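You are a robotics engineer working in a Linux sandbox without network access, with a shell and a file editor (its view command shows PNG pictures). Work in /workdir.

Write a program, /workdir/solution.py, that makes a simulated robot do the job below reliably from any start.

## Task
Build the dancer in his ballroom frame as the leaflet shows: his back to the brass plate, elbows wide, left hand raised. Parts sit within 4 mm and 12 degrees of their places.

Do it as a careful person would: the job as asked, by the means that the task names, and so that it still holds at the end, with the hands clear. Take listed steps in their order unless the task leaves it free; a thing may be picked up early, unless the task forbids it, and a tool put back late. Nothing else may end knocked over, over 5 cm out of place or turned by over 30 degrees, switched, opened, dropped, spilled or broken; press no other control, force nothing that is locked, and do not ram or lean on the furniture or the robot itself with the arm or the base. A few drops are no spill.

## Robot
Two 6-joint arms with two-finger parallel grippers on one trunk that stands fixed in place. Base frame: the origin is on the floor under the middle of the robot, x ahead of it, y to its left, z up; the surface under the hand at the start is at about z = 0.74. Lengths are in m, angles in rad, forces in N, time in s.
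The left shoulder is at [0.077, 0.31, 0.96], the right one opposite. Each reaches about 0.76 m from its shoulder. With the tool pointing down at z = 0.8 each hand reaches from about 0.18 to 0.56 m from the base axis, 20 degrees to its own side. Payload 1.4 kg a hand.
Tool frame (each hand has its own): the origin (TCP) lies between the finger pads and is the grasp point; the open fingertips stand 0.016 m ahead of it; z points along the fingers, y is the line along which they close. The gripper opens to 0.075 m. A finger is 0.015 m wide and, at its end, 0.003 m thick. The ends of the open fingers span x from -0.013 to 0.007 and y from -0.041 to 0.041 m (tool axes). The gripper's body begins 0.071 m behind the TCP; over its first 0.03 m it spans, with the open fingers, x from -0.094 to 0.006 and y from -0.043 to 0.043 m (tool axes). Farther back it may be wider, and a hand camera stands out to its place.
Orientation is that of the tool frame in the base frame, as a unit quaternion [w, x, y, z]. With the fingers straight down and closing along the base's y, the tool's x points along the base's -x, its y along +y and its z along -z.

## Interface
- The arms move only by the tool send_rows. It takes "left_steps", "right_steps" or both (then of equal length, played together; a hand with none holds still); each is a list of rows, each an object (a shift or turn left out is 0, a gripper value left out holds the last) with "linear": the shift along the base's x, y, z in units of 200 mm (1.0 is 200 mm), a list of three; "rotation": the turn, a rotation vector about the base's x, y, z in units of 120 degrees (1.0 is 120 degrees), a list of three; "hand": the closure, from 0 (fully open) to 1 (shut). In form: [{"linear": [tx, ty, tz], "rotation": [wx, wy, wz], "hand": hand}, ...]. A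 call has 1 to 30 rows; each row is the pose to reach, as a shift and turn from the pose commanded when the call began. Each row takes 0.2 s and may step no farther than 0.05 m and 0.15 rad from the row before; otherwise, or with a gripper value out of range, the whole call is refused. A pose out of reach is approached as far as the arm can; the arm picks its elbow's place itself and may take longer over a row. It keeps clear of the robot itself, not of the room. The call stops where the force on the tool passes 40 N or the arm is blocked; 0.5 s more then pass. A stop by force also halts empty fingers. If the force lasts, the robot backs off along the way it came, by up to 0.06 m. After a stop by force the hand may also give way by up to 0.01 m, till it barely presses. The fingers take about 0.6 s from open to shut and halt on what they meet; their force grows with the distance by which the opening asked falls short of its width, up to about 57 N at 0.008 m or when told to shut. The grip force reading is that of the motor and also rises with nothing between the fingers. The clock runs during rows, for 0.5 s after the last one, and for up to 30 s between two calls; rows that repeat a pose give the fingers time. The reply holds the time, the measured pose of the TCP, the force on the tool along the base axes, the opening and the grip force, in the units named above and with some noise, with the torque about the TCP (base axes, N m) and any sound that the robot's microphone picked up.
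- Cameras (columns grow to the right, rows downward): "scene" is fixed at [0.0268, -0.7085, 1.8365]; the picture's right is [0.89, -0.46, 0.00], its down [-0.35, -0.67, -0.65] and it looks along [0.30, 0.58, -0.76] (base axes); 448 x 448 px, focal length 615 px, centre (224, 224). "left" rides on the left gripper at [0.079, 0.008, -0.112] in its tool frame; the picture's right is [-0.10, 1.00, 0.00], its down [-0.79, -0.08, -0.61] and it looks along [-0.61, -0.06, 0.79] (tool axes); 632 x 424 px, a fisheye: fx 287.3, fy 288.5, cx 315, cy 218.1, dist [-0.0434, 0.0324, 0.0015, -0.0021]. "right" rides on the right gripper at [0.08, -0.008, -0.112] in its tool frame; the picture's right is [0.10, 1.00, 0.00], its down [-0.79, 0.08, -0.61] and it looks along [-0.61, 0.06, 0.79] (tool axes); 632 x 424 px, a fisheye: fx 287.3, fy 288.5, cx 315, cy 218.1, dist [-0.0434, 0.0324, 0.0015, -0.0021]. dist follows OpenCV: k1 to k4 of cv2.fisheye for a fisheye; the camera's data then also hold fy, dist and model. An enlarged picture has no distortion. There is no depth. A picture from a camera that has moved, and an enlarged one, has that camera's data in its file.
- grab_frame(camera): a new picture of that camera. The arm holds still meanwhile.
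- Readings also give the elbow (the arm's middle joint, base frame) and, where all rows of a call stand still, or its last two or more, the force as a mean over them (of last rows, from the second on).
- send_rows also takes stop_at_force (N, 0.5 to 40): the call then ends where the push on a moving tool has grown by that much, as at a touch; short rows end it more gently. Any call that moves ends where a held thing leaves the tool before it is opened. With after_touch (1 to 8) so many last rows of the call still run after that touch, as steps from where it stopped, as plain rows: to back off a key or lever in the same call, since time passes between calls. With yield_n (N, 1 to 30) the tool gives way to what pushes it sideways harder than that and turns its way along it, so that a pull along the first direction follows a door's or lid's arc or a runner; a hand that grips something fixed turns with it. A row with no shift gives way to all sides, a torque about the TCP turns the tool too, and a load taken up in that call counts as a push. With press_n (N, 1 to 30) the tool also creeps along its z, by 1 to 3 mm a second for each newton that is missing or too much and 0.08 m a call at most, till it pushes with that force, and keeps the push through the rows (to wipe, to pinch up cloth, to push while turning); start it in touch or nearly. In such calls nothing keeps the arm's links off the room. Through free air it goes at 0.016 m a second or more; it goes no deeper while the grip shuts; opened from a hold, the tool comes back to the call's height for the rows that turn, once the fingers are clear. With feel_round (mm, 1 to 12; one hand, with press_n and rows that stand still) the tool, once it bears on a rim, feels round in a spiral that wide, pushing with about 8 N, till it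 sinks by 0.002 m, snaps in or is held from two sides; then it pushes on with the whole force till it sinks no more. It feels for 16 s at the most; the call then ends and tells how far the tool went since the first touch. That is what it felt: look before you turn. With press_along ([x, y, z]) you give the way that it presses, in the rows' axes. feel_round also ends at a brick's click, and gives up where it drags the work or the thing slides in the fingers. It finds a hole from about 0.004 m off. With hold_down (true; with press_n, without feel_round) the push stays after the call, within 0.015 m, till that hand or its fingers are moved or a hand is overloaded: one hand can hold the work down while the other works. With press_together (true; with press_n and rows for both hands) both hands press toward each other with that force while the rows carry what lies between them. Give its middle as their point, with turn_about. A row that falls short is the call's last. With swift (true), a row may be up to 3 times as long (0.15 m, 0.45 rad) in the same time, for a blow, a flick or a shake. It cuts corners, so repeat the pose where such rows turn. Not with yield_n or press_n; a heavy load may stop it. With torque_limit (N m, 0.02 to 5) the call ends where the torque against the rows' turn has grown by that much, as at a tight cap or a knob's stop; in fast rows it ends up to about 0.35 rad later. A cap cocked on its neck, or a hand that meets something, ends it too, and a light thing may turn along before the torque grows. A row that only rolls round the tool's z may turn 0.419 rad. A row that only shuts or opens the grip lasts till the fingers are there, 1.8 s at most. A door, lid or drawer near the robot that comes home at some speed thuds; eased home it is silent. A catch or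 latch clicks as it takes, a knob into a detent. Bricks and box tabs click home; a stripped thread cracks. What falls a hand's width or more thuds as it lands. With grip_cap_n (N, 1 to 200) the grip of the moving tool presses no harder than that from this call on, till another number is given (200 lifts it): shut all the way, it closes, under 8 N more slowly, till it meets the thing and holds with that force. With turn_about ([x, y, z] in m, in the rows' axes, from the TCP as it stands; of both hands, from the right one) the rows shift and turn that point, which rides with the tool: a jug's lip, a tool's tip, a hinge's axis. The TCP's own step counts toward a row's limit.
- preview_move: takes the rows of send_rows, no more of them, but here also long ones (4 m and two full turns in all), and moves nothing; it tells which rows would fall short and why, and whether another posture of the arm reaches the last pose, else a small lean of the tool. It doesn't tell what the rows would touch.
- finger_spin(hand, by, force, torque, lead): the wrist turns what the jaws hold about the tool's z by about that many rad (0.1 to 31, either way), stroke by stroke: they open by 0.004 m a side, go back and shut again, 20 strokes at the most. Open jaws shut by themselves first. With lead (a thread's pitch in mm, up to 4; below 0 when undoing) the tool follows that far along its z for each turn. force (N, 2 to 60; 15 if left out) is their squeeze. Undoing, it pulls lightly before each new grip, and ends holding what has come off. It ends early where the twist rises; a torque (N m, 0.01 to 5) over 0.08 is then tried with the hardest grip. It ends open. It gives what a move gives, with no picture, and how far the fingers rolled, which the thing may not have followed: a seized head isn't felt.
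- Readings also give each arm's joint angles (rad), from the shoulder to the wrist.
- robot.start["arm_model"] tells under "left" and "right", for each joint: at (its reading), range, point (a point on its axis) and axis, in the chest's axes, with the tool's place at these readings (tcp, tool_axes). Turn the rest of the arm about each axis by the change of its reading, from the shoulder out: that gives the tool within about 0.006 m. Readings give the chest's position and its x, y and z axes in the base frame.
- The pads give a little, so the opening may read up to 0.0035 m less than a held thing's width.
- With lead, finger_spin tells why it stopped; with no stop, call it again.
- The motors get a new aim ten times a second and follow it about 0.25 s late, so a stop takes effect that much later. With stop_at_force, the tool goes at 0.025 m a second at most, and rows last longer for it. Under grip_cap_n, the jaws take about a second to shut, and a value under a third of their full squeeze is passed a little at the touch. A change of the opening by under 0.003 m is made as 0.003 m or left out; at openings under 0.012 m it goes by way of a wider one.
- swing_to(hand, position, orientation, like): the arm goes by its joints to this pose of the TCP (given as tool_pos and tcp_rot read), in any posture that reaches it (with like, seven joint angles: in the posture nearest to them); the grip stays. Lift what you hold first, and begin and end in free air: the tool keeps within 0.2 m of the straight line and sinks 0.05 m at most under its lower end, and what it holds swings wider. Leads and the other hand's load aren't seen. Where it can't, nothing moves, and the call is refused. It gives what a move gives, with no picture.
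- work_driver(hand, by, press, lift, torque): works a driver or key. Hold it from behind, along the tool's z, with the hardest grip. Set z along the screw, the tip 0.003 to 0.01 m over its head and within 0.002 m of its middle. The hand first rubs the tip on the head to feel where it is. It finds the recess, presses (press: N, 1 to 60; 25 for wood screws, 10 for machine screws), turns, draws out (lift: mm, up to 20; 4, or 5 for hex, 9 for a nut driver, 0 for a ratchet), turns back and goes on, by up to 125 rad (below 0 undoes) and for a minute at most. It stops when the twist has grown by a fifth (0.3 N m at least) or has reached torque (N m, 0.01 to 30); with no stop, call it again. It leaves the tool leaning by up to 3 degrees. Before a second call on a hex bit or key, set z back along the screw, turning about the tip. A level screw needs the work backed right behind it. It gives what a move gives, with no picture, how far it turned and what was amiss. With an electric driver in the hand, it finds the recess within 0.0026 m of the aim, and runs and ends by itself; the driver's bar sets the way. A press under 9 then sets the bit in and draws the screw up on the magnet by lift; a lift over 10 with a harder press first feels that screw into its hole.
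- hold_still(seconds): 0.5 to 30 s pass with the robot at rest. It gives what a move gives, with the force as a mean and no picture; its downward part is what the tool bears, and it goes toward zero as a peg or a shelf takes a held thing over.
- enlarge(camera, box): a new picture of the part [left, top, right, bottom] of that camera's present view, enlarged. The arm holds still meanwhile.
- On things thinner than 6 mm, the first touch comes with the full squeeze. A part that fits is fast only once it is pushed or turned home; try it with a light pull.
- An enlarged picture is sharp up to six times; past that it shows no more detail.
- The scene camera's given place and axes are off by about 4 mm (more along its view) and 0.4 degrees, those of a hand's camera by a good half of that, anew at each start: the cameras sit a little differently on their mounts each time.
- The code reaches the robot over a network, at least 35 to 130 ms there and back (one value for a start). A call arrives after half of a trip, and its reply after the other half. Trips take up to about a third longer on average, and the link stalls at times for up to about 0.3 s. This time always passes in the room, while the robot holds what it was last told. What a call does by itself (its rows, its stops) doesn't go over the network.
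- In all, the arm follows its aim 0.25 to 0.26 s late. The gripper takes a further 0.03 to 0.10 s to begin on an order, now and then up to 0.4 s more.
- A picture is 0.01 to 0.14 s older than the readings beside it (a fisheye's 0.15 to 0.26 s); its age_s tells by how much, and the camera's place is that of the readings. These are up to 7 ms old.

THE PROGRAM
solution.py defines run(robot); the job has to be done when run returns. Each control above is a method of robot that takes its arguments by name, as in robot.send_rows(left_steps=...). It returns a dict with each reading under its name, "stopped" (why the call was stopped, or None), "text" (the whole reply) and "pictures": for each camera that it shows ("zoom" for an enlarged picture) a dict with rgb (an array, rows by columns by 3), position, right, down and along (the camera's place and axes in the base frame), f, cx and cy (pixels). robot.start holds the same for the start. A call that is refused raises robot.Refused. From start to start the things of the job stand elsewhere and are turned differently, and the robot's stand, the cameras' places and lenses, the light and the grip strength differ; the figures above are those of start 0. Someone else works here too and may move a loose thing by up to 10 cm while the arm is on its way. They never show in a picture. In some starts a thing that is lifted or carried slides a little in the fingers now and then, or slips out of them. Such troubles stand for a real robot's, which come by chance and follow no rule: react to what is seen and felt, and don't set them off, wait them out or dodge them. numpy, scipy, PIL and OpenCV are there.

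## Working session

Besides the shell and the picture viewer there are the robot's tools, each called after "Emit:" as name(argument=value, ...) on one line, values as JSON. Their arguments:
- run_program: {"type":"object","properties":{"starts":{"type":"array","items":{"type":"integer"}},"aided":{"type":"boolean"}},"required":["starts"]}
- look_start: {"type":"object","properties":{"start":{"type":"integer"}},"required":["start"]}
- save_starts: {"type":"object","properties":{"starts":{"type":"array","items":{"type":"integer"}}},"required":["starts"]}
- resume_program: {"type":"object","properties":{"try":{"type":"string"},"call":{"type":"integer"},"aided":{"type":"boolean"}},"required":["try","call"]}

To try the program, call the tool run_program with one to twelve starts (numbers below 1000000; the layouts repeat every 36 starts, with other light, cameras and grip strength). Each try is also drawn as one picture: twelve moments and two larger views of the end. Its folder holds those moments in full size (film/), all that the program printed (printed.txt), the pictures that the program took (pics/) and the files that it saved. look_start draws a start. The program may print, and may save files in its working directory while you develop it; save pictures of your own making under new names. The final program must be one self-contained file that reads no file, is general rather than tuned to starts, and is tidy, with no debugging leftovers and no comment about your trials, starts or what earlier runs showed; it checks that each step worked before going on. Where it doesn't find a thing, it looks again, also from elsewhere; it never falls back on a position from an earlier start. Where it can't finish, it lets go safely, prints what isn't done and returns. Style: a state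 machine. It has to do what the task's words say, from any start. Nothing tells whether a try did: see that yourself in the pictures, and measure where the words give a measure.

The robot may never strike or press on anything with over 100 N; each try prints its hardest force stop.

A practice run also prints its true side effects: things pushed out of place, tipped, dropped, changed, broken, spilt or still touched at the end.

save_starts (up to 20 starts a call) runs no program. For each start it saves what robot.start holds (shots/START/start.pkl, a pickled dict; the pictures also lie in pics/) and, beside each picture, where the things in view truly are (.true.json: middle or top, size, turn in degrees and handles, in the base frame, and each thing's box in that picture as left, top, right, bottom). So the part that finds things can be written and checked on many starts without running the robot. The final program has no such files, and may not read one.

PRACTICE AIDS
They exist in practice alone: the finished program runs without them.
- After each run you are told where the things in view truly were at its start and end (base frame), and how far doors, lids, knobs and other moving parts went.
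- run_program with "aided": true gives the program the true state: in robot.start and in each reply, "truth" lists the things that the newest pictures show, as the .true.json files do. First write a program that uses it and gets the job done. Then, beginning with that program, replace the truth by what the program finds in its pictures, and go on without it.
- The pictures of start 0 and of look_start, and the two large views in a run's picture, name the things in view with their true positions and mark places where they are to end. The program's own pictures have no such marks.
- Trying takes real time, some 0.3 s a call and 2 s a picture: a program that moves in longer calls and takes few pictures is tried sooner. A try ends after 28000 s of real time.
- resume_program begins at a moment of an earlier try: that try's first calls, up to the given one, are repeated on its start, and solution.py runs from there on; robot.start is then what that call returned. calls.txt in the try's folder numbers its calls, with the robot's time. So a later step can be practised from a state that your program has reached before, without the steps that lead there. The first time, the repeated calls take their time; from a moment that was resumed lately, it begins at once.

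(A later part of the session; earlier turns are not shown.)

```bash
cd /workdir/dev; cat k_plan.py
```

```text
from j_find import *


# ---------------------------------------------------------------- the leaflet's steps

RING_FLIP = pose(about(0, np.pi), 11 * MM * EZ)    # a waist ring is the same either way up


class Step:
    """One part goes down on a peg. Its seat (mm, degrees) is given in the axes of the thing that bears the peg."""

    def __init__(self, name, kind, bearer, seat, yaw, peg_length, turns=1):
        self.name, self.kind, self.bearer, self.length = name, kind, bearer, peg_length * MM
        self.seat = pose(about(2, yaw * DEG), np.multiply(seat, MM))
        self.seats = self.seat @ pose(about(2, np.arange(turns) * 2 * np.pi / turns))
        if kind == 'waist ring':
            self.seats = np.concatenate([self.seats, self.seats @ RING_FLIP])

    def locks(self, step):
        """Whether this step's part keeps that of another step from coming off."""
        apart = self.seat[:3, 3] - step.seat[:3, 3]
        return self.bearer == step.name or (self.bearer == step.bearer and apart[2] > 0 and abs(apart[0]) < 20 * MM)


STEPS = [
    *[Step(f'{side} {kind}', kind, 'plinth', (x, -7.5, z), 0, 164 - z, turns)
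      for kind, z, turns in (('shoe', 17, 1), ('shin', 30.7, 4), ('thigh', 90.1, 4)) for side, x in (('left', -16.65), ('right', 16.65))],
    Step('pelvis', 'pelvis', 'plinth', (0, -7.5, 149.5), 0, 14.5, 2),
    Step('lower waist ring', 'waist ring', 'pelvis', (0, 0, 30), 0, 44, 2),
    Step('upper waist ring', 'waist ring', 'pelvis', (0, 0, 40.9), 0, 33.1, 2),
    Step('chest', 'chest', 'pelvis', (0, 0, 51.2), 0, 22.8),
    Step('left scapula', 'left scapula', 'chest', (-30.7, 0, 42), 0, 23.9),
    Step('right scapula', 'right scapula', 'chest', (30.7, 0, 42), 0, 23.9),
    Step('left upper arm', 'upper arm', 'chest', (-30.7, 0, 49.8), 165, 16.1),
    Step('right upper arm', 'upper arm', 'chest', (30.7, 0, 49.8), 15, 16.1),
    Step('raised forearm', 'raised forearm', 'left upper arm', (55.5, 0, 8.9), 0, 8.4),
    Step('level forearm', 'level forearm', 'right upper arm', (55.5, 0, 8.9), 90, 8.4),
    Step('raised hand', 'raised hand', 'raised forearm', (11.4, 0, 49.7), 0, 9.2),
    Step('level hand', 'level hand', 'level forearm', (47.45, 0, -0.8), 0, 9.2),
    Step('neck ring', 'neck ring', 'chest', (0, 0, 67.8), 0, 26, 4),
    Step('head', 'head', 'chest', (0, 0, 78), 0, 15.8),
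]


# ---------------------------------------------------------------- grips

def around(axis=EZ, start=EX, angles=range(0, 180, 15)):
    """Lines across an axis, at these angles (degrees) from a start."""
    axes = frame(axis, start)
    return [np.cos(angle * DEG) * axes[:, 0] + np.sin(angle * DEG) * axes[:, 1] for angle in angles]


ROLLED, SWUNG = around(EX, EY, (0, 15, 30, 45, 68, 90, 112, 135, 150, 165)), around(EZ, EY, range(-45, 46, 15))
# Where each part may be pinched: a point (mm), the lines along which the fingers close, and a cost.
PINCHES = {
    'shoe': [((0, 3, 6.5), [EX], 0), ((0, 14, 6), [EX], 0.1), ((0, 12.85, 5), [EY], 1.5), ((0, 8, 7), [EZ], 1)],
    'shin': [((0, 0, 33), around(), 0.1), ((0, 0, 44), around(), 0)],
    'thigh': [((0, 0, 34), around(), 0.2), ((0, 0, 46), around(), 0)],
    'pelvis': [((0, 0, 15), [EY], 0), ((0, 0, 13), [EX], 0.8), ((0, 0, 48), [EX, EY], 0.2), ((0, 0, 62), [EX, EY], 0.4)],
    'waist ring': [((0, 0, 5.5), [EY], 0), ((0, 0, 5.5), [EX], 0.5), ((14, 0, 5.5), [EZ], 0.5), ((-14, 0, 5.5), [EZ], 0.5)],
    'chest': [((0, 0, 29), [EY], 0), ((0, 0, 50), [EY], 0.5), ((0, 0, 80), [EX, EY], 0.3), ((0, 0, 86), [EX, EY], 0.4),
              ((0, 0, 11), [EX], 2), *[((x * 30.7, 0, 59), around(angles=(15 * x, 90 + 15 * x)), 1.5) for x in (-1, 1)],
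              *[((x, y, 21), [EZ], 1.5) for x in (-22, 22) for y in (-8, 8)]],
    'upper arm': [((0, 0, 9), SWUNG, 0.4), ((19, 0, 9), ROLLED, 0)],
    'raised forearm': [((1.5, 0, 12), around(), 0.3), ((4.2, 0, 24), around((1, 0, 4)), 0), ((7.5, 0, 37), around((1, 0, 3.5)), 0.3)],
    'level forearm': [((0, 0, 4.5), SWUNG, 0.4), ((22, 0, 0), ROLLED, 0)],
    'raised hand': [((0, 0, 7), around(angles=range(-30, 31, 15)), 0.1), ((0, 0, 20), [EX], 0.3), ((0, 0, 27), [EY], 0.6)],
    'level hand': [((0, 0, 5), SWUNG, 0.3), ((20, 0, 1.6), [EY], 0), ((26, 0, 3), [EY], 0.3), ((32, 0, 1.6), [EZ], 1.2), ((0, 0, 4.5), [EZ], 0.5)],
    'neck ring': [((0, 0, 5.5), around(), 0), ((0, 0, 7.5), around(), 0.3), ((0, 0, 5.5), [EZ], 1)],
    'head': [((0, -0.6, 26), around(), 0)],
}
for _side, _kind in ((-1, 'left scapula'), (1, 'right scapula')):
    PINCHES[_kind] = [((0, -14, 3.9), [EX], 0), ((0, -2, 3.9), [EX], 0), ((0, -8, 3.9), [EY], 0.1), ((0, -12, 3.9), [EZ], 0.5),
                      ((-15 * _side, -24.4, -14), [EY], 0.8), ((-17 * _side, -24.4, 1), [EY], 0.8)]
# Where on the pads (tool axes, mm) the pinched point may lie, and a cost.
PADS = [((0, 0, 3), 0), ((0, 0, 8), 0.15), ((0, 0, 11.5), 0.5), ((3.5, 0, 11), 0.7), ((-3.5, 0, 11), 0.7)]


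def backed(tools, distance):
    return shifted(tools, -distance * tools[..., :3, 2])


class Grips:
    """Ways to hold a part: the tool's poses in the part's axes, the widths between the pads, costs, and how far the
    fingers open. A grip that is already taken is known better than one that is planned, and gets some leeway."""

    def __init__(self, shape, found):
        columns = [np.array(column) for column in zip(*found)]
        alone, (poses, widths, _, _) = Space([(shape, np.eye(4))]), columns
        clear = np.min([alone.hand_clear(backed(poses, d), widths + 5 * MM, 3 * MM) for d in (0, 0.01, 0.02)], 0)
        self.poses, self.widths, self.costs, play = (column[(clear > 0.5 * MM) & (widths < WIDEST - 5 * MM)] for column in columns)
        self.openings, self.leeways = np.minimum(self.widths + play, WIDEST), np.zeros(len(self.poses))

    def plus(self, **more):
        joined = copy.copy(self)
        for name, values in more.items():
            setattr(joined, name, np.concatenate([getattr(self, name), values]))
        return joined

    def and_taken(self, arm):
        """These grips, and last the one in which an arm holds the part."""
        width = arm.opening + 1 * MM
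        return self.plus(poses=[inverse(arm.held.T)], widths=[width], costs=[0], openings=[min(width + 13 * MM, WIDEST)], leeways=[2 * MM])


def bite(points, T):
    """Closes the pads of a tool on the points of a part. Gives the tool's pose, the width, which points each pad
    meets, and how far the two places are from lying opposite each other."""
    local = apply(inverse(T), points)
    k = np.flatnonzero((np.abs(local[:, 0]) < 6.4 * MM) & (np.abs(local[:, 2] - 3 * MM) < 10.4 * MM))
    if len(k) < 10:
        return T, 0, (k, k), np.inf
    y = local[k, 1]
    met = k[y < y.min() + 0.5 * MM], k[y > y.max() - 0.5 * MM]
    a, b = (local[side, ::2] for side in met)
    askew = np.linalg.norm(np.maximum(a.min(0) - b.max(0), b.min(0) - a.max(0)).clip(0)) / (np.ptp(y) + 1e-6)
    return shifted(T, T[:3, 1] * (y.min() + y.max()) / 2), np.ptp(y), met, askew


def slant(normals, line):
    return np.arccos(min(abs(unit(normals.sum(0)) @ line), 1))


def pinch(shape, centre, line, cost, pads):
    """The grips of one pinch. Slanted faces cost more, and so do pads that don't bear opposite each other, since they turn the part."""
    points, normals, _ = shape.skin(1.2 * MM)
    along = (points - centre) @ line
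    near = np.linalg.norm(points - centre - along[:, None] * line, axis=1) < 3 * MM
    near &= np.abs(along) < (36 * MM if np.abs(along[near]).min() > 4.5 * MM else 5 * MM)
    ends = along[near].min(), along[near].max()
    cost += min(max(slant(normals[near & (np.abs(along - end) < 2 * MM)], line) for end in ends) / (20 * DEG), 1.2) ** 2
    points = points[(along > ends[0] - 3 * MM) & (along < ends[1] + 3 * MM)]
    across = frame(line, EZ if abs(line[2]) < 0.9 else EX)[:, [1, 2, 0]] @ about(1, np.arange(24) * 15 * DEG)
    rotations = np.concatenate([across, across @ about(2, np.pi)])
    for pad, more in pads:
        for T in pose(rotations, centre - rotations @ pad * MM):
            T, width, _, askew = bite(points, T)
            yield T, width, cost + more + min(askew / 0.2, 1.6) ** 2, 13 * MM


@functools.cache
def grips(kind):
    return Grips(SHAPES[kind], [grip for centre, lines, cost in PINCHES[kind] for line in lines for grip in
                                pinch(SHAPES[kind], np.multiply(centre, MM), line, cost, PADS[:3] if len(lines) > 7 else PADS)])


def improvise(shape, T, space, random, count=2500):
    """Grips made up for a part that lies awkwardly: from above, no deeper than the ground lets them, and opened less."""
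    points, normals, _ = shape.skin(1.2 * MM)
    lines = unit((normals[random.integers(len(points), size=count)] @ T[:3, :3].T + 0.15 * random.normal(size=(count, 3))) * [1, 1, 0.5])
    rotations = frame(lines, -EZ)[..., [1, 2, 0]] @ about(1, random.uniform(-60, 60, count) * DEG)
    rotations = np.where(random.random((count, 1, 1)) < 0.5, rotations, rotations @ about(2, np.pi))
    pads = random.uniform((-4, 0, 2), (4, 0, 12), (count, 3))[..., None] * MM
    for tool in pose(rotations, apply(T, points[random.integers(len(points), size=count)]) - (rotations @ pads)[..., 0]):
        hold, width, _, _ = bite(points, inverse(T) @ tool)
        low = min(space.above(SOLID_FINGERS[side], T @ hold @ jaw(side, width + play)) for side in (1, -1) for play in (0, 8 * MM))
        hold, width, met, askew = bite(points, inverse(T) @ shifted(T @ hold, max(1.2 * MM - low, 0) * EZ))
        if askew < 0.25 and (angle := max(slant(normals[side], hold[:3, 1]) for side in met)) < 32 * DEG:
            rim = min(np.ptp(apply(inverse(hold), points[side])[:, 0]) for side in met)
            yield hold, width, 2 + (angle / (20 * DEG)) ** 2 + (askew / 0.2) ** 2 + (1 - rim / (5 * MM)).clip(0), 8 * MM


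def resting(kind, up):
    """The rotations in which a part may be put down, to be taken anew; among them the one nearest to its present up."""
    limb = [EZ, -EZ, EY, -EY]
    ups = {'left scapula': [-EZ, (0.7, 0, 0.7), (0, -0.7, 0.7), EY], 'right scapula': [-EZ, (-0.7, 0, 0.7), (0, -0.7, 0.7), EY],
           'level hand': [(0.25, 0, 1), EY, -EY], 'raised hand': [EZ, EX, -EX], 'chest': [EZ, EY, -EY], 'upper arm': limb,
           'level forearm': limb, 'waist ring': [EZ, -EZ], 'neck ring': [EZ, -EZ], 'shoe': [EZ, EX, -EX]}.get(kind, [EZ])
    steady = rests(SHAPES[kind])
    return np.swapaxes(frame(steady[np.unique((np.array(ups + [up]) @ steady.T).argmax(1))], [0.8, 0.5, 0.33]), 1, 2)


# ---------------------------------------------------------------- planning how a part gets to its seat

STAND_OFF, BACK_OFF, LIFT = 18 * MM, 40 * MM, 25 * MM
ON_PEG, THREADED = 5 * MM, 9 * MM    # depths from which a hole has surely found its peg, and from which the fingers may let go
REGRIP_COST, LAST_RESORT, DETOUR_COST = 4.0, 10.0, 40.0    # of one more grip, of too small a margin, and of a way on that isn't known yet


def penalty(margin, least, enough):
    """A cost that rises as a margin shrinks. Below the least it is that of a last resort, and soon endless."""
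    return np.where(margin > least / 4, 2 * ((enough - margin) / (enough - least)).clip(0) ** 2 + LAST_RESORT * (margin < least), np.inf)


def varied(poses, costs, count):
    """The numbers of cheap poses that differ from each other."""
    costs, chosen = costs.copy(), []
    while len(chosen) < count and np.isfinite(costs.min()):
        chosen.append(costs.argmin())
        shift, angle = gap(poses, poses[chosen[-1]])
        costs += (1 - shift / 0.015 - angle / 0.7).clip(0) * 2
        costs[chosen[-1]] = np.inf
    return chosen


class Plan:
    """The next move of a part: which arm holds it how, and where it goes.
    way 'seat': the goal is a seat in the bearer's axes, and the fingers let go at the release height above it.
    way 'table' or 'air': the goal is a pose in the room, in which the part is taken anew."""

    def __init__(self, cost, part, arm, table, grip, way, goal, release=0.0):
        self.cost, self.part, self.arm, self.way, self.goal, self.release = cost, part, arm, way, goal, release
        self.hold, self.width, self.opening = table.poses[grip], table.widths[grip], table.openings[grip]


class Planner:
    """Finds grips with which a part can be taken and set on its peg, if need be by way of the table or of the other hand."""

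    def __init__(self, room):
        self.room = room

    def reach(self, arm, tools, leeways=0):
        """The cost of tool poses for the joints."""
        return penalty(slack(arm.hand.joints(tools, rough=True)) + 15 * leeways, 0.05, 0.25)

    def at_rest(self, arm, space, T, table, costs):
        """The costs of taking or leaving a part in a pose with each grip."""
        tools, openings = T @ table.poses, table.openings
        ways = [tools, backed(tools, BACK_OFF / 2), backed(tools, BACK_OFF), shifted(tools, LIFT * EZ)]
        costs = costs + np.max([self.reach(arm, way, table.leeways) for way in ways], 0)
        clear = np.full(len(tools), FAR)
        for way in ways[:4 if space.balls is None else 3]:
            k = np.flatnonzero(np.isfinite(costs) & (clear > -1 * MM))
            if len(k):
                clear[k] = np.min([clear[k], space.hand_clear(way[k], openings[k], 8 * MM), space.arm_clear(arm.side, way[k])], 0)
        return costs + penalty(clear + table.leeways, 1.5 * MM, 7 * MM)

    def at_seat(self, arm, space, step, seat, table, costs):
        """The costs of setting a part on its peg with each grip, and how high above its seat each would let go."""
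        def tools_at(height, k):
            return shifted(seat, height * EZ) @ table.poses[k]

        alive, best, release = np.flatnonzero(np.isfinite(costs)), np.full(len(costs), np.inf), np.zeros(len(costs))
        clear, strain = np.full(len(costs), 8 * MM), np.zeros(len(costs))
        least = max(step.length - THREADED, 1.5 * MM)
        for height in [step.length + STAND_OFF, step.length + 8 * MM, step.length, *np.linspace(least, 1.5 * MM, int(least / 0.012) + 2)]:
            strain[alive] = np.maximum(strain[alive], self.reach(arm, tools_at(height, alive), table.leeways[alive]))
            alive = alive[np.isfinite(strain[alive]) & (clear[alive] > 0)]
            if not len(alive):
                break
            tools, widths, leeways = tools_at(height, alive), table.widths[alive], table.leeways[alive]
            clear[alive] = np.minimum(clear[alive], np.minimum(space.hand_clear(tools, widths, 8 * MM), space.arm_clear(arm.side, tools)) + leeways)
            if height <= least:
                free = np.min([clear[alive]] + [space.hand_clear(backed(tools, d), widths + 7 * MM, 8 * MM) + leeways
                                                for d in (0, 0.012, 0.025, BACK_OFF)], 0)
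                cost = penalty(free, 1 * MM, 6 * MM) + np.maximum(strain[alive], self.reach(arm, backed(tools, BACK_OFF / 2), leeways)) \
                    + height / 0.025 + (height / 0.04) ** 2
                better = cost < best[alive]
                best[alive[better]], release[alive[better]] = cost[better], height
        return costs + best, release

    def taking(self, part, table):
        """The costs for each arm to come to hold the part with each grip."""
        room, holder = self.room, self.room.holder(part)
        if holder is None:
            space = room.space(without=[part])
            return np.array([self.at_rest(arm, space, self.lying(part, space), table, table.costs) for arm in room.arms])
        leaving = [item for d in (0, BACK_OFF / 2) for item in hand_outline(backed(holder.tool, d), holder.opening + 8 * MM)]
        space = room.space(holder.other, without=[part], extra=leaving)
        return np.array([np.where(table.leeways, 0, np.inf) if arm is holder else
                         self.at_rest(arm, space, part.pose, table, np.where(table.leeways, np.inf, table.costs + 2)) for arm in room.arms])

    def lying(self, part, space):
        """The pose of a loose part, set on the ground if it seems to be just above or below it."""
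        points = apply(part.pose, part.shape.hull)
        hover = (points[:, 2] - space.ground(points, -3 * MM)).min()
        return shifted(part.pose, -hover * EZ) if hover < 3 * MM else part.pose

    def plan(self, part, step, bearer, avoid=()):
        """The cheapest plan for a part, or None. avoid: arms and grips that were tried before."""
        room, holder = self.room, self.room.holder(part)
        space, table = room.space(without=[part]), grips(part.kind).and_taken(holder) if holder else grips(part.kind)
        taking = self.taking(part, table)
        if not holder and ((taking < 3).sum() < 12 or len(avoid) > 3):
            if found := list(improvise(part.shape, self.lying(part, space), space, room.random)):
                table = table.plus(**vars(Grips(part.shape, found)))
                taking = self.taking(part, table)
        if not np.isfinite(taking.min()):
            return None
        dislike = np.zeros_like(taking)
        for arm, hold in avoid:
            shift, angle = gap(table.poses, hold)
            dislike[room.arms.index(arm)] += 2 * ((shift < 12 * MM) & (angle < 25 * DEG))
        if holder:
            dislike[room.arms.index(holder), -1] = max(dislike[room.arms.index(holder), -1] - 2, 0)

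        def direct(wanted):
            """The best plan without a regrip, and the costs of seating the part with each of the wanted grips."""
            found = np.array([[self.at_seat(arm, space, step, bearer.pose @ seat, table, costs) for seat in step.seats]
                              for arm, costs in zip(room.arms, np.where(wanted, 0, np.inf))])
            total = (taking + dislike)[:, None] + found[:, :, 0]
            side, seat, grip = np.unravel_index(total.argmin(), total.shape)
            return Plan(total.min(), part, room.arms[side], table, grip, 'seat', step.seats[seat], found[side, seat, 1, grip]), found[:, :, 0].min(1)

        plans = [direct(taking < taking.min() + REGRIP_COST)[0]]
        if plans[0].cost > taking.min() + REGRIP_COST + 1:
            plans[0], holding = direct(np.ones_like(taking, bool))
            anew = dislike + table.costs + np.where(table.leeways, np.inf, REGRIP_COST)
            for regrips in (1, 2, 3):
                plans += [plan for way in (self.by_air, self.by_table) for plan in way(part, space, table, taking + dislike, holding + anew)]
                if regrips == 3 or min(plan.cost for plan in plans) < taking.min() + (regrips + 2) * REGRIP_COST:
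                    break
                holding = np.minimum(holding, self.foresee(part, table, holding + anew)).clip(max=DETOUR_COST if regrips > 1 else np.inf)
        best = min(plans, key=lambda plan: plan.cost)
        return best if np.isfinite(best.cost) else None

    def foresee(self, part, table, onward):
        """A guess at what it costs to go on from each grip by way of one more regrip.
        onward: the costs of taking the part anew with each grip and going on from there."""
        costs = np.full_like(onward, np.inf)
        for side in (0, 1):
            for last in varied(table.poses, onward[1 - side], 10):
                taker = Space([item for d in (0, 0.02) for item in hand_outline(backed(table.poses[last], d), table.openings[last])])
                clear = taker.hand_clear(table.poses, table.widths + 8 * MM, 9 * MM)
                costs[side] = np.minimum(costs[side], onward[1 - side, last] + 2 + penalty(clear, 3 * MM, 8 * MM))
        for rotation in resting(part.kind, part.pose[2, :3]):
            tools = pose(rotation, -(part.shape.hull @ rotation[2]).min() * EZ) @ table.poses
            lowest = np.min([apply(T, shape.hull)[..., 2].min(1) for shape, T in hand_outline(tools, table.openings)], 0)
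            there = penalty(lowest, 0.5 * MM, 3 * MM) + penalty(-0.6 - tools[:, 2, 2], 0.1, 0.3)
            costs = np.minimum(costs, there + (there + onward).min())
        return costs

    def leave(self, part):
        """A plan to put a held part down anywhere, if need be from a little above the table; or None."""
        holder = self.room.holder(part)
        table = grips(part.kind).and_taken(holder)
        taking = np.full((2, len(table.poses)), np.inf)
        taking[self.room.arms.index(holder), -1] = 0
        space = self.room.space(without=[part])
        plans = [plan for drop in (0, 4, 10, 20) for plan in self.by_table(part, space, table, taking, np.zeros_like(taking), drop * MM)]
        return min(plans, key=lambda plan: plan.cost + plan.release / MM, default=None)

    def tamping(self, part, height):
        """An arm, and its tool's pose in the part's axes, for pushing a part that far down its peg with the shut
        fingertips; or None. They bear on an upward face, well inside its rim and near the hole."""
        room, count = self.room, 4000
        points, normals, _ = part.shape.skin(1.2 * MM)
        points = points[normals[:, 2] > 0.8]
        around_it = cKDTree(points).query_ball_point(points, 2.5 * MM, return_length=True)
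        k = room.random.integers(len(points), size=count)
        rotations = frame(-sphere(2 * count)[:count], [0.3, 0.9, 0.1]) @ about(2, room.random.uniform(0, 2 * np.pi, count))
        corners = ring(square(6 * MM, 2.4 * MM), 13.4 * MM) @ np.swapaxes(rotations, 1, 2)
        touches = pose(rotations, points[k] - corners[np.arange(count), corners[..., 2].argmin(1)])
        costs = np.linalg.norm(points[k, :2], axis=1) / (5 * MM) + 3 * (1 - around_it[k] / around_it.max())
        costs += penalty(Space([(part.shape, np.eye(4))]).hand_clear(shifted(touches, 3 * MM * EZ), np.zeros(count), 4 * MM), 0.5 * MM, 1.5 * MM)
        space, tools, found = room.space(without=[part]), part.pose @ touches, []
        ways = [shifted(tools, -(height + 1 * MM) * EZ)] + [backed(shifted(tools, 5 * MM * EZ), d) for d in (0, BACK_OFF / 2, BACK_OFF)]
        for arm in room.arms:
            total = costs + np.max([self.reach(arm, way) for way in ways], 0)
            k = np.argsort(total)[:600]
            clear = np.min([np.minimum(space.hand_clear(way[k], np.zeros(len(k)), 6 * MM), space.arm_clear(arm.side, way[k])) for way in ways], 0)
            total = total[k] + penalty(clear, 0.7 * MM, 4 * MM)
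            found.append((total.min(), arm, touches[k[total.argmin()]]))
        cost, arm, touch = min(found, key=lambda item: item[0])
        return (arm, touch) if np.isfinite(cost) else None

    def by_air(self, part, space, table, taking, onward):
        """Plans in which the other hand takes the part over."""
        pairs = []
        for side in (0, 1):
            lasts = np.array(varied(table.poses, onward[1 - side], 120))
            for first in varied(table.poses, taking[side], 20 if len(lasts) else 0):
                giver = Space([item for d, more in ((0, 0), (0, 8 * MM), (BACK_OFF / 2, 8 * MM))
                               for item in hand_outline(backed(table.poses[first], d), table.widths[first] + more)])
                clear = np.min([giver.hand_clear(backed(table.poses[lasts], d), table.openings[lasts], 9 * MM) for d in (0, 0.02)], 0)
                costs = taking[side, first] + onward[1 - side, lasts] + penalty(clear, 2.5 * MM, 8 * MM)
                pairs += [(costs[k], side, first, lasts[k]) for k in np.argsort(costs)[:3] if np.isfinite(costs[k])]
        for cost, side, first, last in sorted(pairs)[:12]:
            meeting = self.meeting(self.room.arms[side], space, table.poses[[first, last]], table.openings[last])
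            if meeting is not None:
                return [Plan(cost, part, self.room.arms[side], table, first, 'air', meeting)]
        return []

    def meeting(self, giver, space, holds, opening):
        """A pose for a part in which two hands can hold it at once, or None."""
        room, count = self.room, 20000
        arms = giver, giver.other
        places = pose(Rotation.random(count, room.random).as_matrix(), room.random.uniform((0.26, -0.2, 0.84), (0.45, 0.25, 1.12), (count, 3)))
        costs = 4 * places[:, 2, 3] + sum(self.reach(arm, backed(places @ hold, d)) for arm, hold in zip(arms, holds) for d in (0, BACK_OFF))
        for k in np.argsort(costs)[:min(150, np.isfinite(costs).sum())]:
            tools = places[k] @ holds
            ways = [np.stack([tool, backed(tool, BACK_OFF)]) for tool in tools]
            if all(min(space.hand_clear(way, opening).min(), space.arm_clear(arm.side, way, ball_centres(other.side, other.hand.joints(tool))).min())
                   > 18 * MM for arm, other, way, tool in zip(arms, arms[::-1], ways, tools[::-1])):
                return places[k]
        return None

    def places(self, part, space):
        """Poses in which a part might be put down on free places of the table."""
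        room, shape = self.room, part.shape
        spots = flat_poses(room.table.T, np.arange(-0.12, 0.25, 0.015), np.arange(-0.45, 0.46, 0.015))[:, :3, 3]
        spots[:, 2] = space.ground(spots)
        points = space.bundles.reshape(-1, 3)
        points = points[(points[:, 2] > TABLE_HEIGHT + MAT_HEIGHT + 0.5 * MM) & (points[:, 2] < 1.1)]
        low = points[:, 2] < TABLE_HEIGHT + 0.05
        free = np.min([cKDTree(points[low, :2]).query(spots[:, :2])[0], cKDTree(points[~low, :2]).query(spots[:, :2])[0] - 0.035,
                       np.abs(space.off_mats(spots)) + 0.012], 0) - shape.radius
        chosen = []
        for want in ((0.3, 0.02), (0.4, 0.0), (0.33, -0.14), (0.4, 0.2), (0.38, 0.36), (0.3, 0.3)):
            merit = np.minimum(free, 0.05) - 0.25 * np.linalg.norm(spots[:, :2] - want, axis=1)
            merit[free < 0.015] = -np.inf
            if np.isfinite(merit.max()):
                chosen.append(merit.argmax())
                free[np.linalg.norm(spots - spots[chosen[-1]], axis=1) < 0.03] = 0
        rotations = (about(2, np.arange(12) * 30 * DEG) @ resting(part.kind, part.pose[2, :3])[:, None]).reshape(-1, 3, 3)
        offsets = -rotations @ shape.middle
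        offsets[:, 2] = -(rotations[:, 2] @ shape.hull.T).min(1)
        return pose(rotations, spots[chosen][:, None] + offsets).reshape(-1, 4, 4)

    def by_table(self, part, space, table, taking, onward, drop=0.0):
        """Plans in which the part is put down first. The costs of a place are guessed low, and checked once it looks best."""
        arms, places, checked = self.room.arms, shifted(self.places(part, space), drop * EZ), set()
        costs = np.full((2, len(places), len(table.poses)), np.inf, np.float32)
        useful = np.flatnonzero((taking.min(0) < taking.min() + 6) | (onward.min(0) < onward.min() + 6))
        for p, place in enumerate(places):
            k = useful[table.poses[useful, :3, 2] @ place[2, :3] < -0.3]
            k = k[apply(place @ table.poses[k], PALM.hull)[..., 2].min(1) > space.ground(place[:3, 3]) + 5 * MM]
            for side, arm in enumerate(arms):
                costs[side, p, k] = self.reach(arm, place @ table.poses[k])
        for _ in range(80 if len(places) else 0):
            total = taking[:, None] + costs + (costs + onward[:, None]).min((0, 2))[:, None]
            side, p, grip = np.unravel_index(total.argmin(), total.shape)
            if not np.isfinite(total.min()):
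                break
            if p in checked:
                return [Plan(total.min(), part, arms[side], table, grip, 'table', shifted(places[p], -drop * EZ), drop)]
            checked.add(p)
            for side, arm in enumerate(arms):
                costs[side, p] = self.at_rest(arm, space, places[p], table, np.where(np.isfinite(costs[side, p]), 0, np.inf))
        return []
```

```bash
cd /workdir/dev; cat g_arm.py h_room.py
```

```text
from f_space import *


# ---------------------------------------------------------------- one arm

class Setback(Exception):
    """A step didn't work. The job then looks again and plans anew."""


def tool_reading(reply, side):
    w, x, y, z = reply[side + '_tcp_rot']
    return pose(Rotation.from_quat([x, y, z, w]).as_matrix(), reply[side + '_tool_pos'])


class Arm:
    """Moves one arm, and keeps its readings, its camera and what it holds."""
    ROCKING, STIFFNESS = np.array([11, 78, -28, 18, -16, 13]) * 1e-3, np.array([80, 80, 80, 10, 10, 10])    # rad, N m / rad

    def __init__(self, robot, side, belief):
        self.robot, self.side, self.belief = robot, side, belief
        self.hand, self.mount = Hand(side), Estimate(np.eye(4))
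        belief.restart(self.hand, np.diag(Hand.SPREAD ** 2))
        belief.restart(self.mount, np.diag(np.repeat([2 * MM, 0.004], 3) ** 2))
        self.fingers = [Thing('finger', FINGERS[s], np.eye(4), self.hand) for s in (1, -1)]
        self.held, self.other, self.shaken, self.sag = None, None, False, np.zeros(3)
        self.note(robot.start)
        self.aim = self.read
        self.grey = np.array([4.8, 0.04, -0.04], np.float32)    # the table's colour in this camera
        self.lens = Picture(robot.start['pictures'][side])
        self.camera = inverse(self.read) @ self.lens.read

    @property
    def tool(self):
        return self.hand.T

    def outline(self, tool):
        """The shapes, with their poses, that cover the arm and its hand in a tool pose."""
        centres = ball_centres(self.side, solve_joints(self.side, tool))
        return hand_outline(tool, self.opening) + [(RAILS, tool)] + list(zip(BALL_SHAPES, pose(position=centres)))

    def note(self, reply):
        self.opening = reply[self.side + '_opening']
        for s, finger in zip((1, -1), self.fingers):
            finger.T = jaw(s, self.opening)
        self.read = tool_reading(reply, self.side)
        self.belief.moved(self.hand, solve_joints(self.side, self.read))

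    def send(self, aims, opening=None, **options):
        """Plays commanded poses, one a row."""
        for part in np.split(aims, range(30, len(aims), 30)):
            turns = turn_vector(part[:, :3, :3] @ self.aim[:3, :3].T) / (120 * DEG)
            shifts = (part[:, :3, 3] - self.aim[:3, 3]) / 0.2
            grip = {} if opening is None else {'hand': float(np.clip(1 - opening / WIDEST, 0, 1))}
            rows = [dict(linear=shift.tolist(), rotation=rotation.tolist(), **grip) for shift, rotation in zip(shifts, turns)]
            try:
                reply = self.robot.send_rows(**{self.side + '_steps': rows}, **options)
            except self.robot.Refused as refusal:
                raise Setback(f'the {self.side} arm refused a move: {refusal}')
            self.note(reply)
            self.other.note(reply)
            self.aim, self.shaken = part[-1], True
            if reply['stopped'] or gap(self.aim, self.read)[0] > 0.03:
                self.aim = self.read
                raise Setback(f'the {self.side} arm stopped short: {reply["stopped"]}')

    def rows_to(self, start, end, pace):
        """Poses along a straight line of the joints, which begins and ends gently."""
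        fine = forward(self.side, np.linspace(start, end, 30))
        shifts, turns = gap(fine[1:], fine[:-1])
        rows = np.append(0, np.cumsum(np.maximum(shifts / 0.045, turns / 0.14) / pace + 1e-9))
        count = int(rows[-1]) + (3 if rows[-1] > 0.8 else 1)
        k = np.arange(count) + 0.5
        steps = np.minimum(np.minimum(k, count - k) / 2, 1)
        share = np.interp(np.cumsum(steps) / steps.sum() * rows[-1], rows, np.linspace(0, 1, 30))
        return forward(self.side, start + share[:, None] * (end - start))

    def follow(self, route, pace=1.0, opening=None):
        """Goes through joint readings."""
        route = [solve_joints(self.side, self.aim)] + list(route)
        self.sag *= 0.3
        self.send(np.concatenate([self.rows_to(a, b, pace) for a, b in zip(route, route[1:])]), opening)

    def rock(self, goal, pace, fade, lean=0):
        """Goes straight to a true pose, at a pace per row. The joints are rocked meanwhile by about what their friction
        takes, so that they follow closely and give way softly. lean: what is added to the joints' aims."""
        shift, angle = gap(self.tool, goal)
        count = int(max(shift, 0.12 * angle) / pace) + 1
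        rows = np.arange(count + len(fade))
        path = self.hand.joints(shifted(between(self.tool, goal, np.minimum((rows + 1) / count, 1)), self.sag))
        rocking = np.append(np.ones(count), fade) * (-1) ** rows[::-1] * (rows % 30 < 29)
        sizes = self.ROCKING * [1, max(self.hand.loads(path[-1])[1], 0.24), 1, 1, 1, 1]
        self.send(forward(self.side, path + lean + rocking[:, None] * sizes))
        open('glides.txt','a').write(repr((self.side,len(fade),count,*[np.round(v,4).tolist() for v in (self.hand.q,solve_joints(self.side,self.aim)-self.hand.q,self.tool[:3,3]-goal[:3,3],turn_vector(self.tool[:3,:3]@goal[:3,:3].T),self.sag,self.robot.last[self.side+'_ft_force'],self.robot.last[self.side+'_ft_torque'])]))+'\n') #DBG

    def glide(self, goal, pace=6 * MM, free=True):
        """Goes straight to a true pose. In free air, what is left of the way tells how the arm sags."""
        self.rock(goal, pace, [1, *np.linspace(1, 0.3, 10), 0])
        if free:
            self.sag = np.clip(self.sag + 0.4 * (goal - self.tool)[:3, 3].clip(-2 * MM, 2 * MM), -3.5 * MM, 3.5 * MM)

    def press_down(self, goal, force, farthest):
        """Goes to a true pose while the held part presses straight down with a force; unless something stops it,
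        that takes it 5 mm to the farthest distance lower."""
        levers = jacobian(self.side, self.hand.q, self.held.pose[:3, 3])[2]
        give = levers / self.STIFFNESS
        self.rock(goal, 1.5 * MM, [1, 1, 1, 0.6, 0], -give * np.clip(force, *np.array([5 * MM, farthest]) / (levers @ give)))

    def home_in(self, goal, tolerance, pace=6 * MM):
        """Glides through free air till the tool is that near to a pose."""
        for _ in range(4):
            shift, angle = gap(self.tool, goal)
            if max(shift, 0.08 * angle) < tolerance:
                break
            self.glide(goal, pace)

    def grip(self, opening, force=200):
        self.send(self.aim[None], opening, grip_cap_n=force)

    def picture(self, data):
        picture = Picture(data)
        picture.chain = [self.hand, Node(self.camera), self.mount, Node(np.eye(4), [0.4 * MM, 0.002])]
        picture.blockers = [(finger.shape, finger.chain) for finger in self.fingers] + [(RAILS, [self.hand])]
        picture.grey = self.grey
        return picture

    def faces(self, point):
        seen = apply(inverse(self.tool @ self.camera), point)
        return bool(seen[2] > 0.6 * np.linalg.norm(seen) and self.lens.contains(self.lens.pixels(seen), 25))

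    def settle(self):
        """Waits till the camera, whose pictures come late, has been at rest."""
        if self.shaken or self.other.shaken:
            reply = self.robot.hold_still(seconds=0.5)
            for arm in (self, self.other):
                arm.note(reply)
                arm.shaken = False

    def frame(self):
        self.settle()
        return self.picture(self.robot.grab_frame(camera=self.side)['pictures'][self.side])

    def zoom(self, point, width):
        """An enlarged picture that spans the width around a point of the room."""
        seen = apply(inverse(self.tool @ self.camera @ self.mount.T), point)
        rim = seen + ring(oval(width / 2, width / 2), 0) @ frame(seen, EX).T
        wanted = rim[:, :2] / rim[:, 2:].clip(0.2 * np.linalg.norm(seen))
        middle = self.lens.pixels(np.append((wanted.min(0) + wanted.max(0)) / 2, 1))
        for half in range(30, 200, 2):
            corners = np.clip(middle + square(half), 0, self.lens.size).astype(int)
            rays = self.lens.rays(corners)
            if np.ptp(rays[:, :2] / rays[:, 2:], axis=0).max() > np.ptp(wanted, axis=0).max() and np.ptp(corners, axis=0).min() > 30:
                break
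        self.settle()
        reply = self.robot.enlarge(camera=self.side, box=corners[2].tolist() + corners[0].tolist())
        return self.picture(reply['pictures']['zoom'])
from g_arm import *


# ---------------------------------------------------------------- the room: looking and getting about

def sphere(count):
    k = np.arange(count) + 0.5
    z, around = 1 - 2 * k / count, k * np.pi * (3 - 5 ** 0.5)
    return np.stack([np.sqrt(1 - z * z) * np.cos(around), np.sqrt(1 - z * z) * np.sin(around), z], 1)


def passing(points):
    """How near to the origin the straight line between each two of the points passes."""
    products = points @ points.T
    own = np.diag(products)[:, None]
    lengths = own + own.T - 2 * products + 1e-9
    share = ((own - products) / lengths).clip(0, 1)
    return np.sqrt((own - 2 * share * (own - products) + share ** 2 * lengths).clip(0))


# How well a pose is known: across and along the upright (for a grip, the line of the fingers), in tilt and about it.
PLAY, GRIP_PLAY, SEAT_PLAY = (1.5 * MM, 1.5 * MM, 0.05, 0.05), (2 * MM, 0.7 * MM, 0.04, 0.08), (0.5 * MM, 1 * MM, 0.02, 0.04)
OPEN = 17 * MM    # the clearance that quick moves need
REST = {'left': np.array([0.7, -0.45, 0.2, 1.2, 0, 0]), 'right': np.array([-0.7, -0.45, 0.2, 1.2, 0, 0])}
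RAISED = np.array([(-0.45, 0.2, 1.2), (-0.45, -0.1, 1.1), (-0.3, -0.5, 1), (0, -0.6, 0.6)])    # shoulder, elbow and wrist of high postures


class Room:
    """Both arms and everything that they know of."""

    def __init__(self, robot):
        self.robot, self.belief, self.random = robot, Belief(), np.random.default_rng(0)
        self.arms = [Arm(robot, side, self.belief) for side in ('left', 'right')]
        self.arms[0].other, self.arms[1].other = self.arms[::-1]
        self.table = Estimate(pose(position=(0.4, 0.13, TABLE_HEIGHT)))
        self.belief.restart(self.table, np.diag(np.square([0.1, 0.1, 1e-4, 2e-4, 2e-4, 0.01])))
        self.mats = [self.add('mat', MAT, shifted(self.table.T, side * MAT_OFFSET * EY), (6 * MM, 1e-4, 2e-4, 0.025), self.table)
                     for side in (1, -1)]
        self.stands = [Thing('stands', shape, np.eye(4), mat) for shape, mat in zip(STANDS, self.mats)]
        self.basket = Thing('basket', BASKET, np.eye(4), self.table)
        self.beam = Thing('beam', BEAM, np.eye(4))
        self.leaflet = self.plinth = None
        self.parts, self.unknown, self.lost = [], [], []

    def holder(self, part):
        return next((arm for arm in self.arms if arm.held is part), None)

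    @property
    def things(self):
        found = [thing for thing in (self.leaflet, self.plinth) if thing]
        return self.mats + self.stands + [self.basket, self.beam] + found + self.parts

    @property
    def loose(self):
        return [part for part in self.parts if part.carrier is not self.plinth]

    def remove(self, part):
        self.parts.remove(part)
        self.lost.append(part.middle)
        self.belief.forget(part)

    def mat_near(self, point):
        return self.mats[int(point[1] < self.table.T[1, 3])]

    def add(self, kind, shape, T, play, carrier=None):
        carrier = carrier or self.mat_near(T[:3, 3])
        thing = Thing(kind, shape, inverse(carrier.pose) @ T, carrier)
        self.belief.restart(thing, thing.scatter(*play))
        return thing

    def assume(self, part, T, carrier):
        """Takes a part to be in about this pose, whatever was known before."""
        part.put(T, carrier)
        held = isinstance(carrier, Hand)
        self.belief.restart(part, part.scatter(*GRIP_PLAY, carrier.T[:3, 1]) if held else part.scatter(*PLAY))

    # ------------------------------------------------------------ looking

    def snap(self, arm, point=None, width=None):
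        """A whole picture, or an enlarged one around a point."""
        picture, other = arm.frame() if point is None else arm.zoom(point, width), arm.other
        picture.blockers += [(finger.shape, finger.chain) for finger in other.fingers]
        picture.blockers += [(shape, [Node(T)]) for shape, T in other.outline(other.tool)[2:] if picture.may_show(shape, T)]
        return picture

    def views(self, pictures, things):
        """For each picture, those of the things that it may show, and what else may hide them."""
        views = []
        for picture in pictures:
            near = [thing for thing in dict.fromkeys(self.things + things) if picture.may_show(thing.shape, thing.pose)]
            views.append((picture, [(t.shape, t.chain) for t in near if t in things],
                          [(t.shape, t.chain) for t in near if t not in things and t.kind != 'mat']))
        return views

    def observe(self, pictures, things, reach, count=160, least=0.25, nudges=()):
        """Fits things to pictures and learns from those whose contours are there. Gives each one's support,
        or None where too little of it is in view. nudges: estimates, with poses for the fit to begin from."""
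        verdict = dict.fromkeys(things)
        while things and pictures:
            fit = self.belief.propose(self.views(pictures, things), reach, count, nudges)
            for thing in things:
                share, points = fit.support(thing)
                verdict[thing] = share if points >= 12 else None
            absent = [thing for thing in things if verdict[thing] is not None and verdict[thing] < least]
            if not absent:
                self.belief.accept(fit)
                break
            fit.undo()
            things = [thing for thing in things if thing not in absent]
        return verdict

    def track(self, thing, pictures):
        """Learns from a loose thing in pictures, and follows it if it has shifted a little.
        Tells whether it is there, or gives None where too little of its place is in view."""
        for shift in (0, 0.01):
            self.belief.loosen(thing, thing.scatter(shift, 0, 0, 10 * shift))
            share = self.observe(pictures, [thing], 5 * MM + 2 * shift, least=0.45)[thing]
            if share is None or share >= 0.45:
                return share and True
        return False

    def replace(self, old, kind, shape, T):
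        """Puts a large thing at a new pose, if there is one."""
        if T is None:
            return old
        if old is None:
            return self.add(kind, shape, T, (4 * MM, 0.2 * MM, 0.001, 0.03), self.table)
        old.put(T, self.table)
        self.belief.restart(old, old.scatter(4 * MM, 0.2 * MM, 0.001, 0.03))
        return old

    def keep(self, picture, arm):
        """Fixes a picture to the table as it is now, for use after the arm has gone on."""
        if self.plinth:
            picture.blockers.append((PLINTH, self.plinth.chain))
        return picture.freeze(self.mats[self.arms.index(arm)])

    # ------------------------------------------------------------ getting about

    def space(self, arm=None, without=(), extra=()):
        """What an arm has to keep clear of; without an arm, the room alone."""
        hands = [a.hand for a in self.arms if arm is None or a is arm]
        obstacles = [(t.shape, t.pose) for t in self.things + self.unknown if t not in without and t.carrier not in hands]
        floors = [mat.pose for mat in self.mats], self.plinth and self.plinth.pose
        if arm is None:
            return Space(obstacles + list(extra), *floors)
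        other = arm.other
        obstacles += hand_outline(other.tool, other.opening)
        return Space(obstacles + list(extra), *floors, ball_centres(other.side, solve_joints(other.side, other.tool)))

    def clearance(self, arm, space, tools):
        """How far the arm, as it is now and with what it holds, would keep from everything."""
        out = np.minimum(space.hand_clear(tools, arm.opening), space.arm_clear(arm.side, tools))
        return out if arm.held is None else np.minimum(out, space.clear(arm.held.shape, tools @ arm.held.T))

    def way_out(self, arm, tool, space):
        """The pose in the open that is safest to reach in a straight line from a tool pose, or the one nearest to that."""
        start = self.clearance(arm, space, tool[None])[0]
        best = 100 * max(OPEN - start, 0), tool
        ways = np.concatenate([[EZ, -tool[:3, 2]], sphere(50)[:35]])
        costs, least = np.zeros(len(ways)), min(slack(arm.hand.joints(tool)), 0.04) - 0.01
        for distance in np.arange(5, 180, 5) * MM:
            if not len(ways) or costs.min() >= best[0]:
                break
            tools = pose(tool[:3, :3], tool[:3, 3] + ways * distance)
            clear = self.clearance(arm, space, tools)
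            costs += 5 * MM * (1 + 3 * np.exp(-(clear - min(start, 0)) / (3 * MM)))
            costs[(clear < min(start, 4 * MM) - 1.2 * MM) | (slack(arm.hand.joints(tools, rough=True)) < least)] = np.inf
            total = costs + 100 * (OPEN - clear).clip(0)
            if total.min() < best[0]:
                best = total.min(), tools[total.argmin()]
            ways, costs = ways[costs < best[0]], costs[costs < best[0]]
        return best[1]

    def route(self, arm, goal, space):
        """Stops (joint readings) on a free way to a tool pose, or None."""
        ends, rest = np.stack([arm.tool, goal]), REST[arm.side]
        lifts = np.array([0.03, 0.06, 0.1, 0.16, 0.24])[:, None]
        near = [pose(T[:3, :3], T[:3, 3] + lifts * way) for T in ends
                for way in (EZ, -T[:3, 2], unit(BASE[arm.side] + 0.3 * EZ - T[:3, 3]))]
        q = arm.hand.joints(np.concatenate([ends] + near))
        mixed = q[0] + self.random.random((60, 1)) * (q[1] - q[0])
        mixed[:, 1:4] += self.random.random((60, 1)) * (RAISED[1] - mixed[:, 1:4])
        beside = q[:2, None] + self.random.normal(size=(2, 20, 6)) * 0.2
        raised = [[end[0], *posture, *share * end[4:]] for end in q[:2] for posture in RAISED for share in (0, 1)]
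        q = np.concatenate([q, mixed + self.random.normal(size=(60, 6)) * 0.18, *beside, raised, [rest]])
        tools = arm.hand.true(q)
        clear = self.clearance(arm, space, tools)
        keep = (slack(q) > 0.03) & (clear > min(clear[:2].min() + 4 * MM, 22 * MM))
        keep[:2] = True
        q, tools = q[keep], tools[keep]
        shifts, turns = gap(tools[:, None], tools)
        rows = np.maximum(np.maximum(shifts / 0.045, turns / 0.14), np.abs(q[:, None] - q).max(-1) / 0.14) + 3
        costs, checked = rows.copy(), set()
        for _ in range(200):
            before = dijkstra(costs, indices=0, return_predecessors=True)[1]
            if before[1] < 0:
                return None
            path = [1]
            while path[0]:
                path.insert(0, before[path[0]])
            for a, b in zip(path, path[1:]):
                if (a, b) not in checked:
                    leg = np.linspace(q[a], q[b], int(rows[a, b] * 4))
                    on_way = arm.hand.true(leg)
                    shift, angle = gap(on_way[:, None], ends)
                    spare = self.clearance(arm, space, on_way) - np.minimum((clear[:2] - 4 * MM + 0.1 * (shift + 0.05 * angle)).min(1), 18 * MM)
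                    if spare.min() < 0:
                        costs += 2 * (costs > 0) * np.exp(-(passing(q - leg[spare.argmin()]) / 0.25) ** 2)
                        costs[a, b] = costs[b, a] = 0
                        break
                    checked.add((a, b))
            else:
                return q[path[1:]]
        return None

    def withdraw(self, arm):
        """Takes a hand into the open."""
        tool = self.way_out(arm, arm.tool, self.space(arm))
        if gap(tool, arm.tool)[0] > 1 * MM:
            arm.glide(tool, 8 * MM)

    def travel(self, arm, goal, make_way=True):
        """Takes an arm to a tool pose, or to the open before it; the other arm makes way where it has to."""
        self.withdraw(arm)
        for attempt in range(3):
            space = self.space(arm)
            blocked = self.clearance(arm, space, goal[None]) < np.minimum(self.clearance(arm, self.space(), goal[None]), OPEN) - 2 * MM
            stops = None if make_way and blocked[0] and not attempt else self.route(arm, self.way_out(arm, goal, space), space)
            if stops is not None:
                return arm.follow(stops, 1.0 if arm.held is None else 0.8)
            if make_way:
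                self.dismiss(arm.other)
        raise Setback(f'no free way for the {arm.side} arm')

    def park(self, arm):
        if np.abs(arm.hand.q - REST[arm.side]).max() > 0.1:
            self.travel(arm, arm.hand.true(REST[arm.side]), make_way=False)

    def dismiss(self, arm):
        """Parks an arm; where the other one bars its way, that one goes first."""
        try:
            self.park(arm)
        except Setback:
            self.park(arm.other)
            self.park(arm)

    def viewpoints(self, arm, points, distance, dislike, space, covers):
        """Tool poses, best first, from which the arm's camera sees the points past the covers.
        dislike: the cost of each direction from the points to the camera."""
        count, target = 6000, points.mean(0)
        ways = sphere(count * 2)[:int(count * 1.15)][self.random.permutation(int(count * 1.15))[:count]]
        far, roll = self.random.uniform(0.9, 1.9, count), self.random.uniform(0, 2 * np.pi, count)
        up, aside = self.random.uniform(12, 30, count) * DEG, self.random.uniform(-20, 20, count) * DEG
        axes = frame(-ways, [0.3, 0.9, 0.1]) @ about(2, roll) @ about(1, aside) @ about(0, -up)
        tools = pose(axes, target + ways * (distance * far)[:, None]) @ inverse(arm.camera)
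        q = arm.hand.joints(tools, rough=True)
        cost = dislike(ways) + 1.5 * np.abs(far - 1) + 0.3 * np.abs(q - arm.hand.q).max(1) + np.abs(up - 18 * DEG) + 0.5 * np.abs(aside)
        cost[(slack(q) < 0.06) | (tools[:, 2, 3] < TABLE_HEIGHT + 0.035)] = np.inf
        order = np.argsort(cost)[:min(400, np.isfinite(cost).sum())]
        found = []
        for batch in np.array_split(order, 8):
            for k in batch[self.clearance(arm, space, tools[batch]) > OPEN + 2 * MM] if len(batch) else ():
                eye = (tools[k] @ arm.camera)[:3, 3]
                own = [(finger.shape, tools[k] @ finger.T) for finger in arm.fingers]
                found.append((cost[k] + 4 * hidden(points, eye, covers + own).mean(), k))
                if len(found) >= 25:
                    break
            if len(found) >= 25:
                break
        return [(cost, tools[k]) for cost, k in sorted(found)[:4]]

    def visit(self, arm, points, distance, dislike, work=(), subject=None):
        """Takes an arm's camera to where it sees the points; tells whether there was such a place.
        work: tool poses that the other arm is about to take; the view is meant for the first."""
        self.withdraw(arm)
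        other = arm.other
        covers = [(t.shape, t.pose) for t in self.things if t.kind != 'mat' and t.carrier is not arm.hand and t is not subject]
        covers += other.outline(work[0] if len(work) else other.tool)
        later = self.space(arm, extra=[item for tool in work for item in other.outline(tool)])
        space = self.space(arm) if len(work) else later
        for _, tool in self.viewpoints(arm, points, distance, dislike, later, covers):
            stops = self.route(arm, tool, space)
            if stops is not None:
                arm.follow(stops)
                return True
        return False
```

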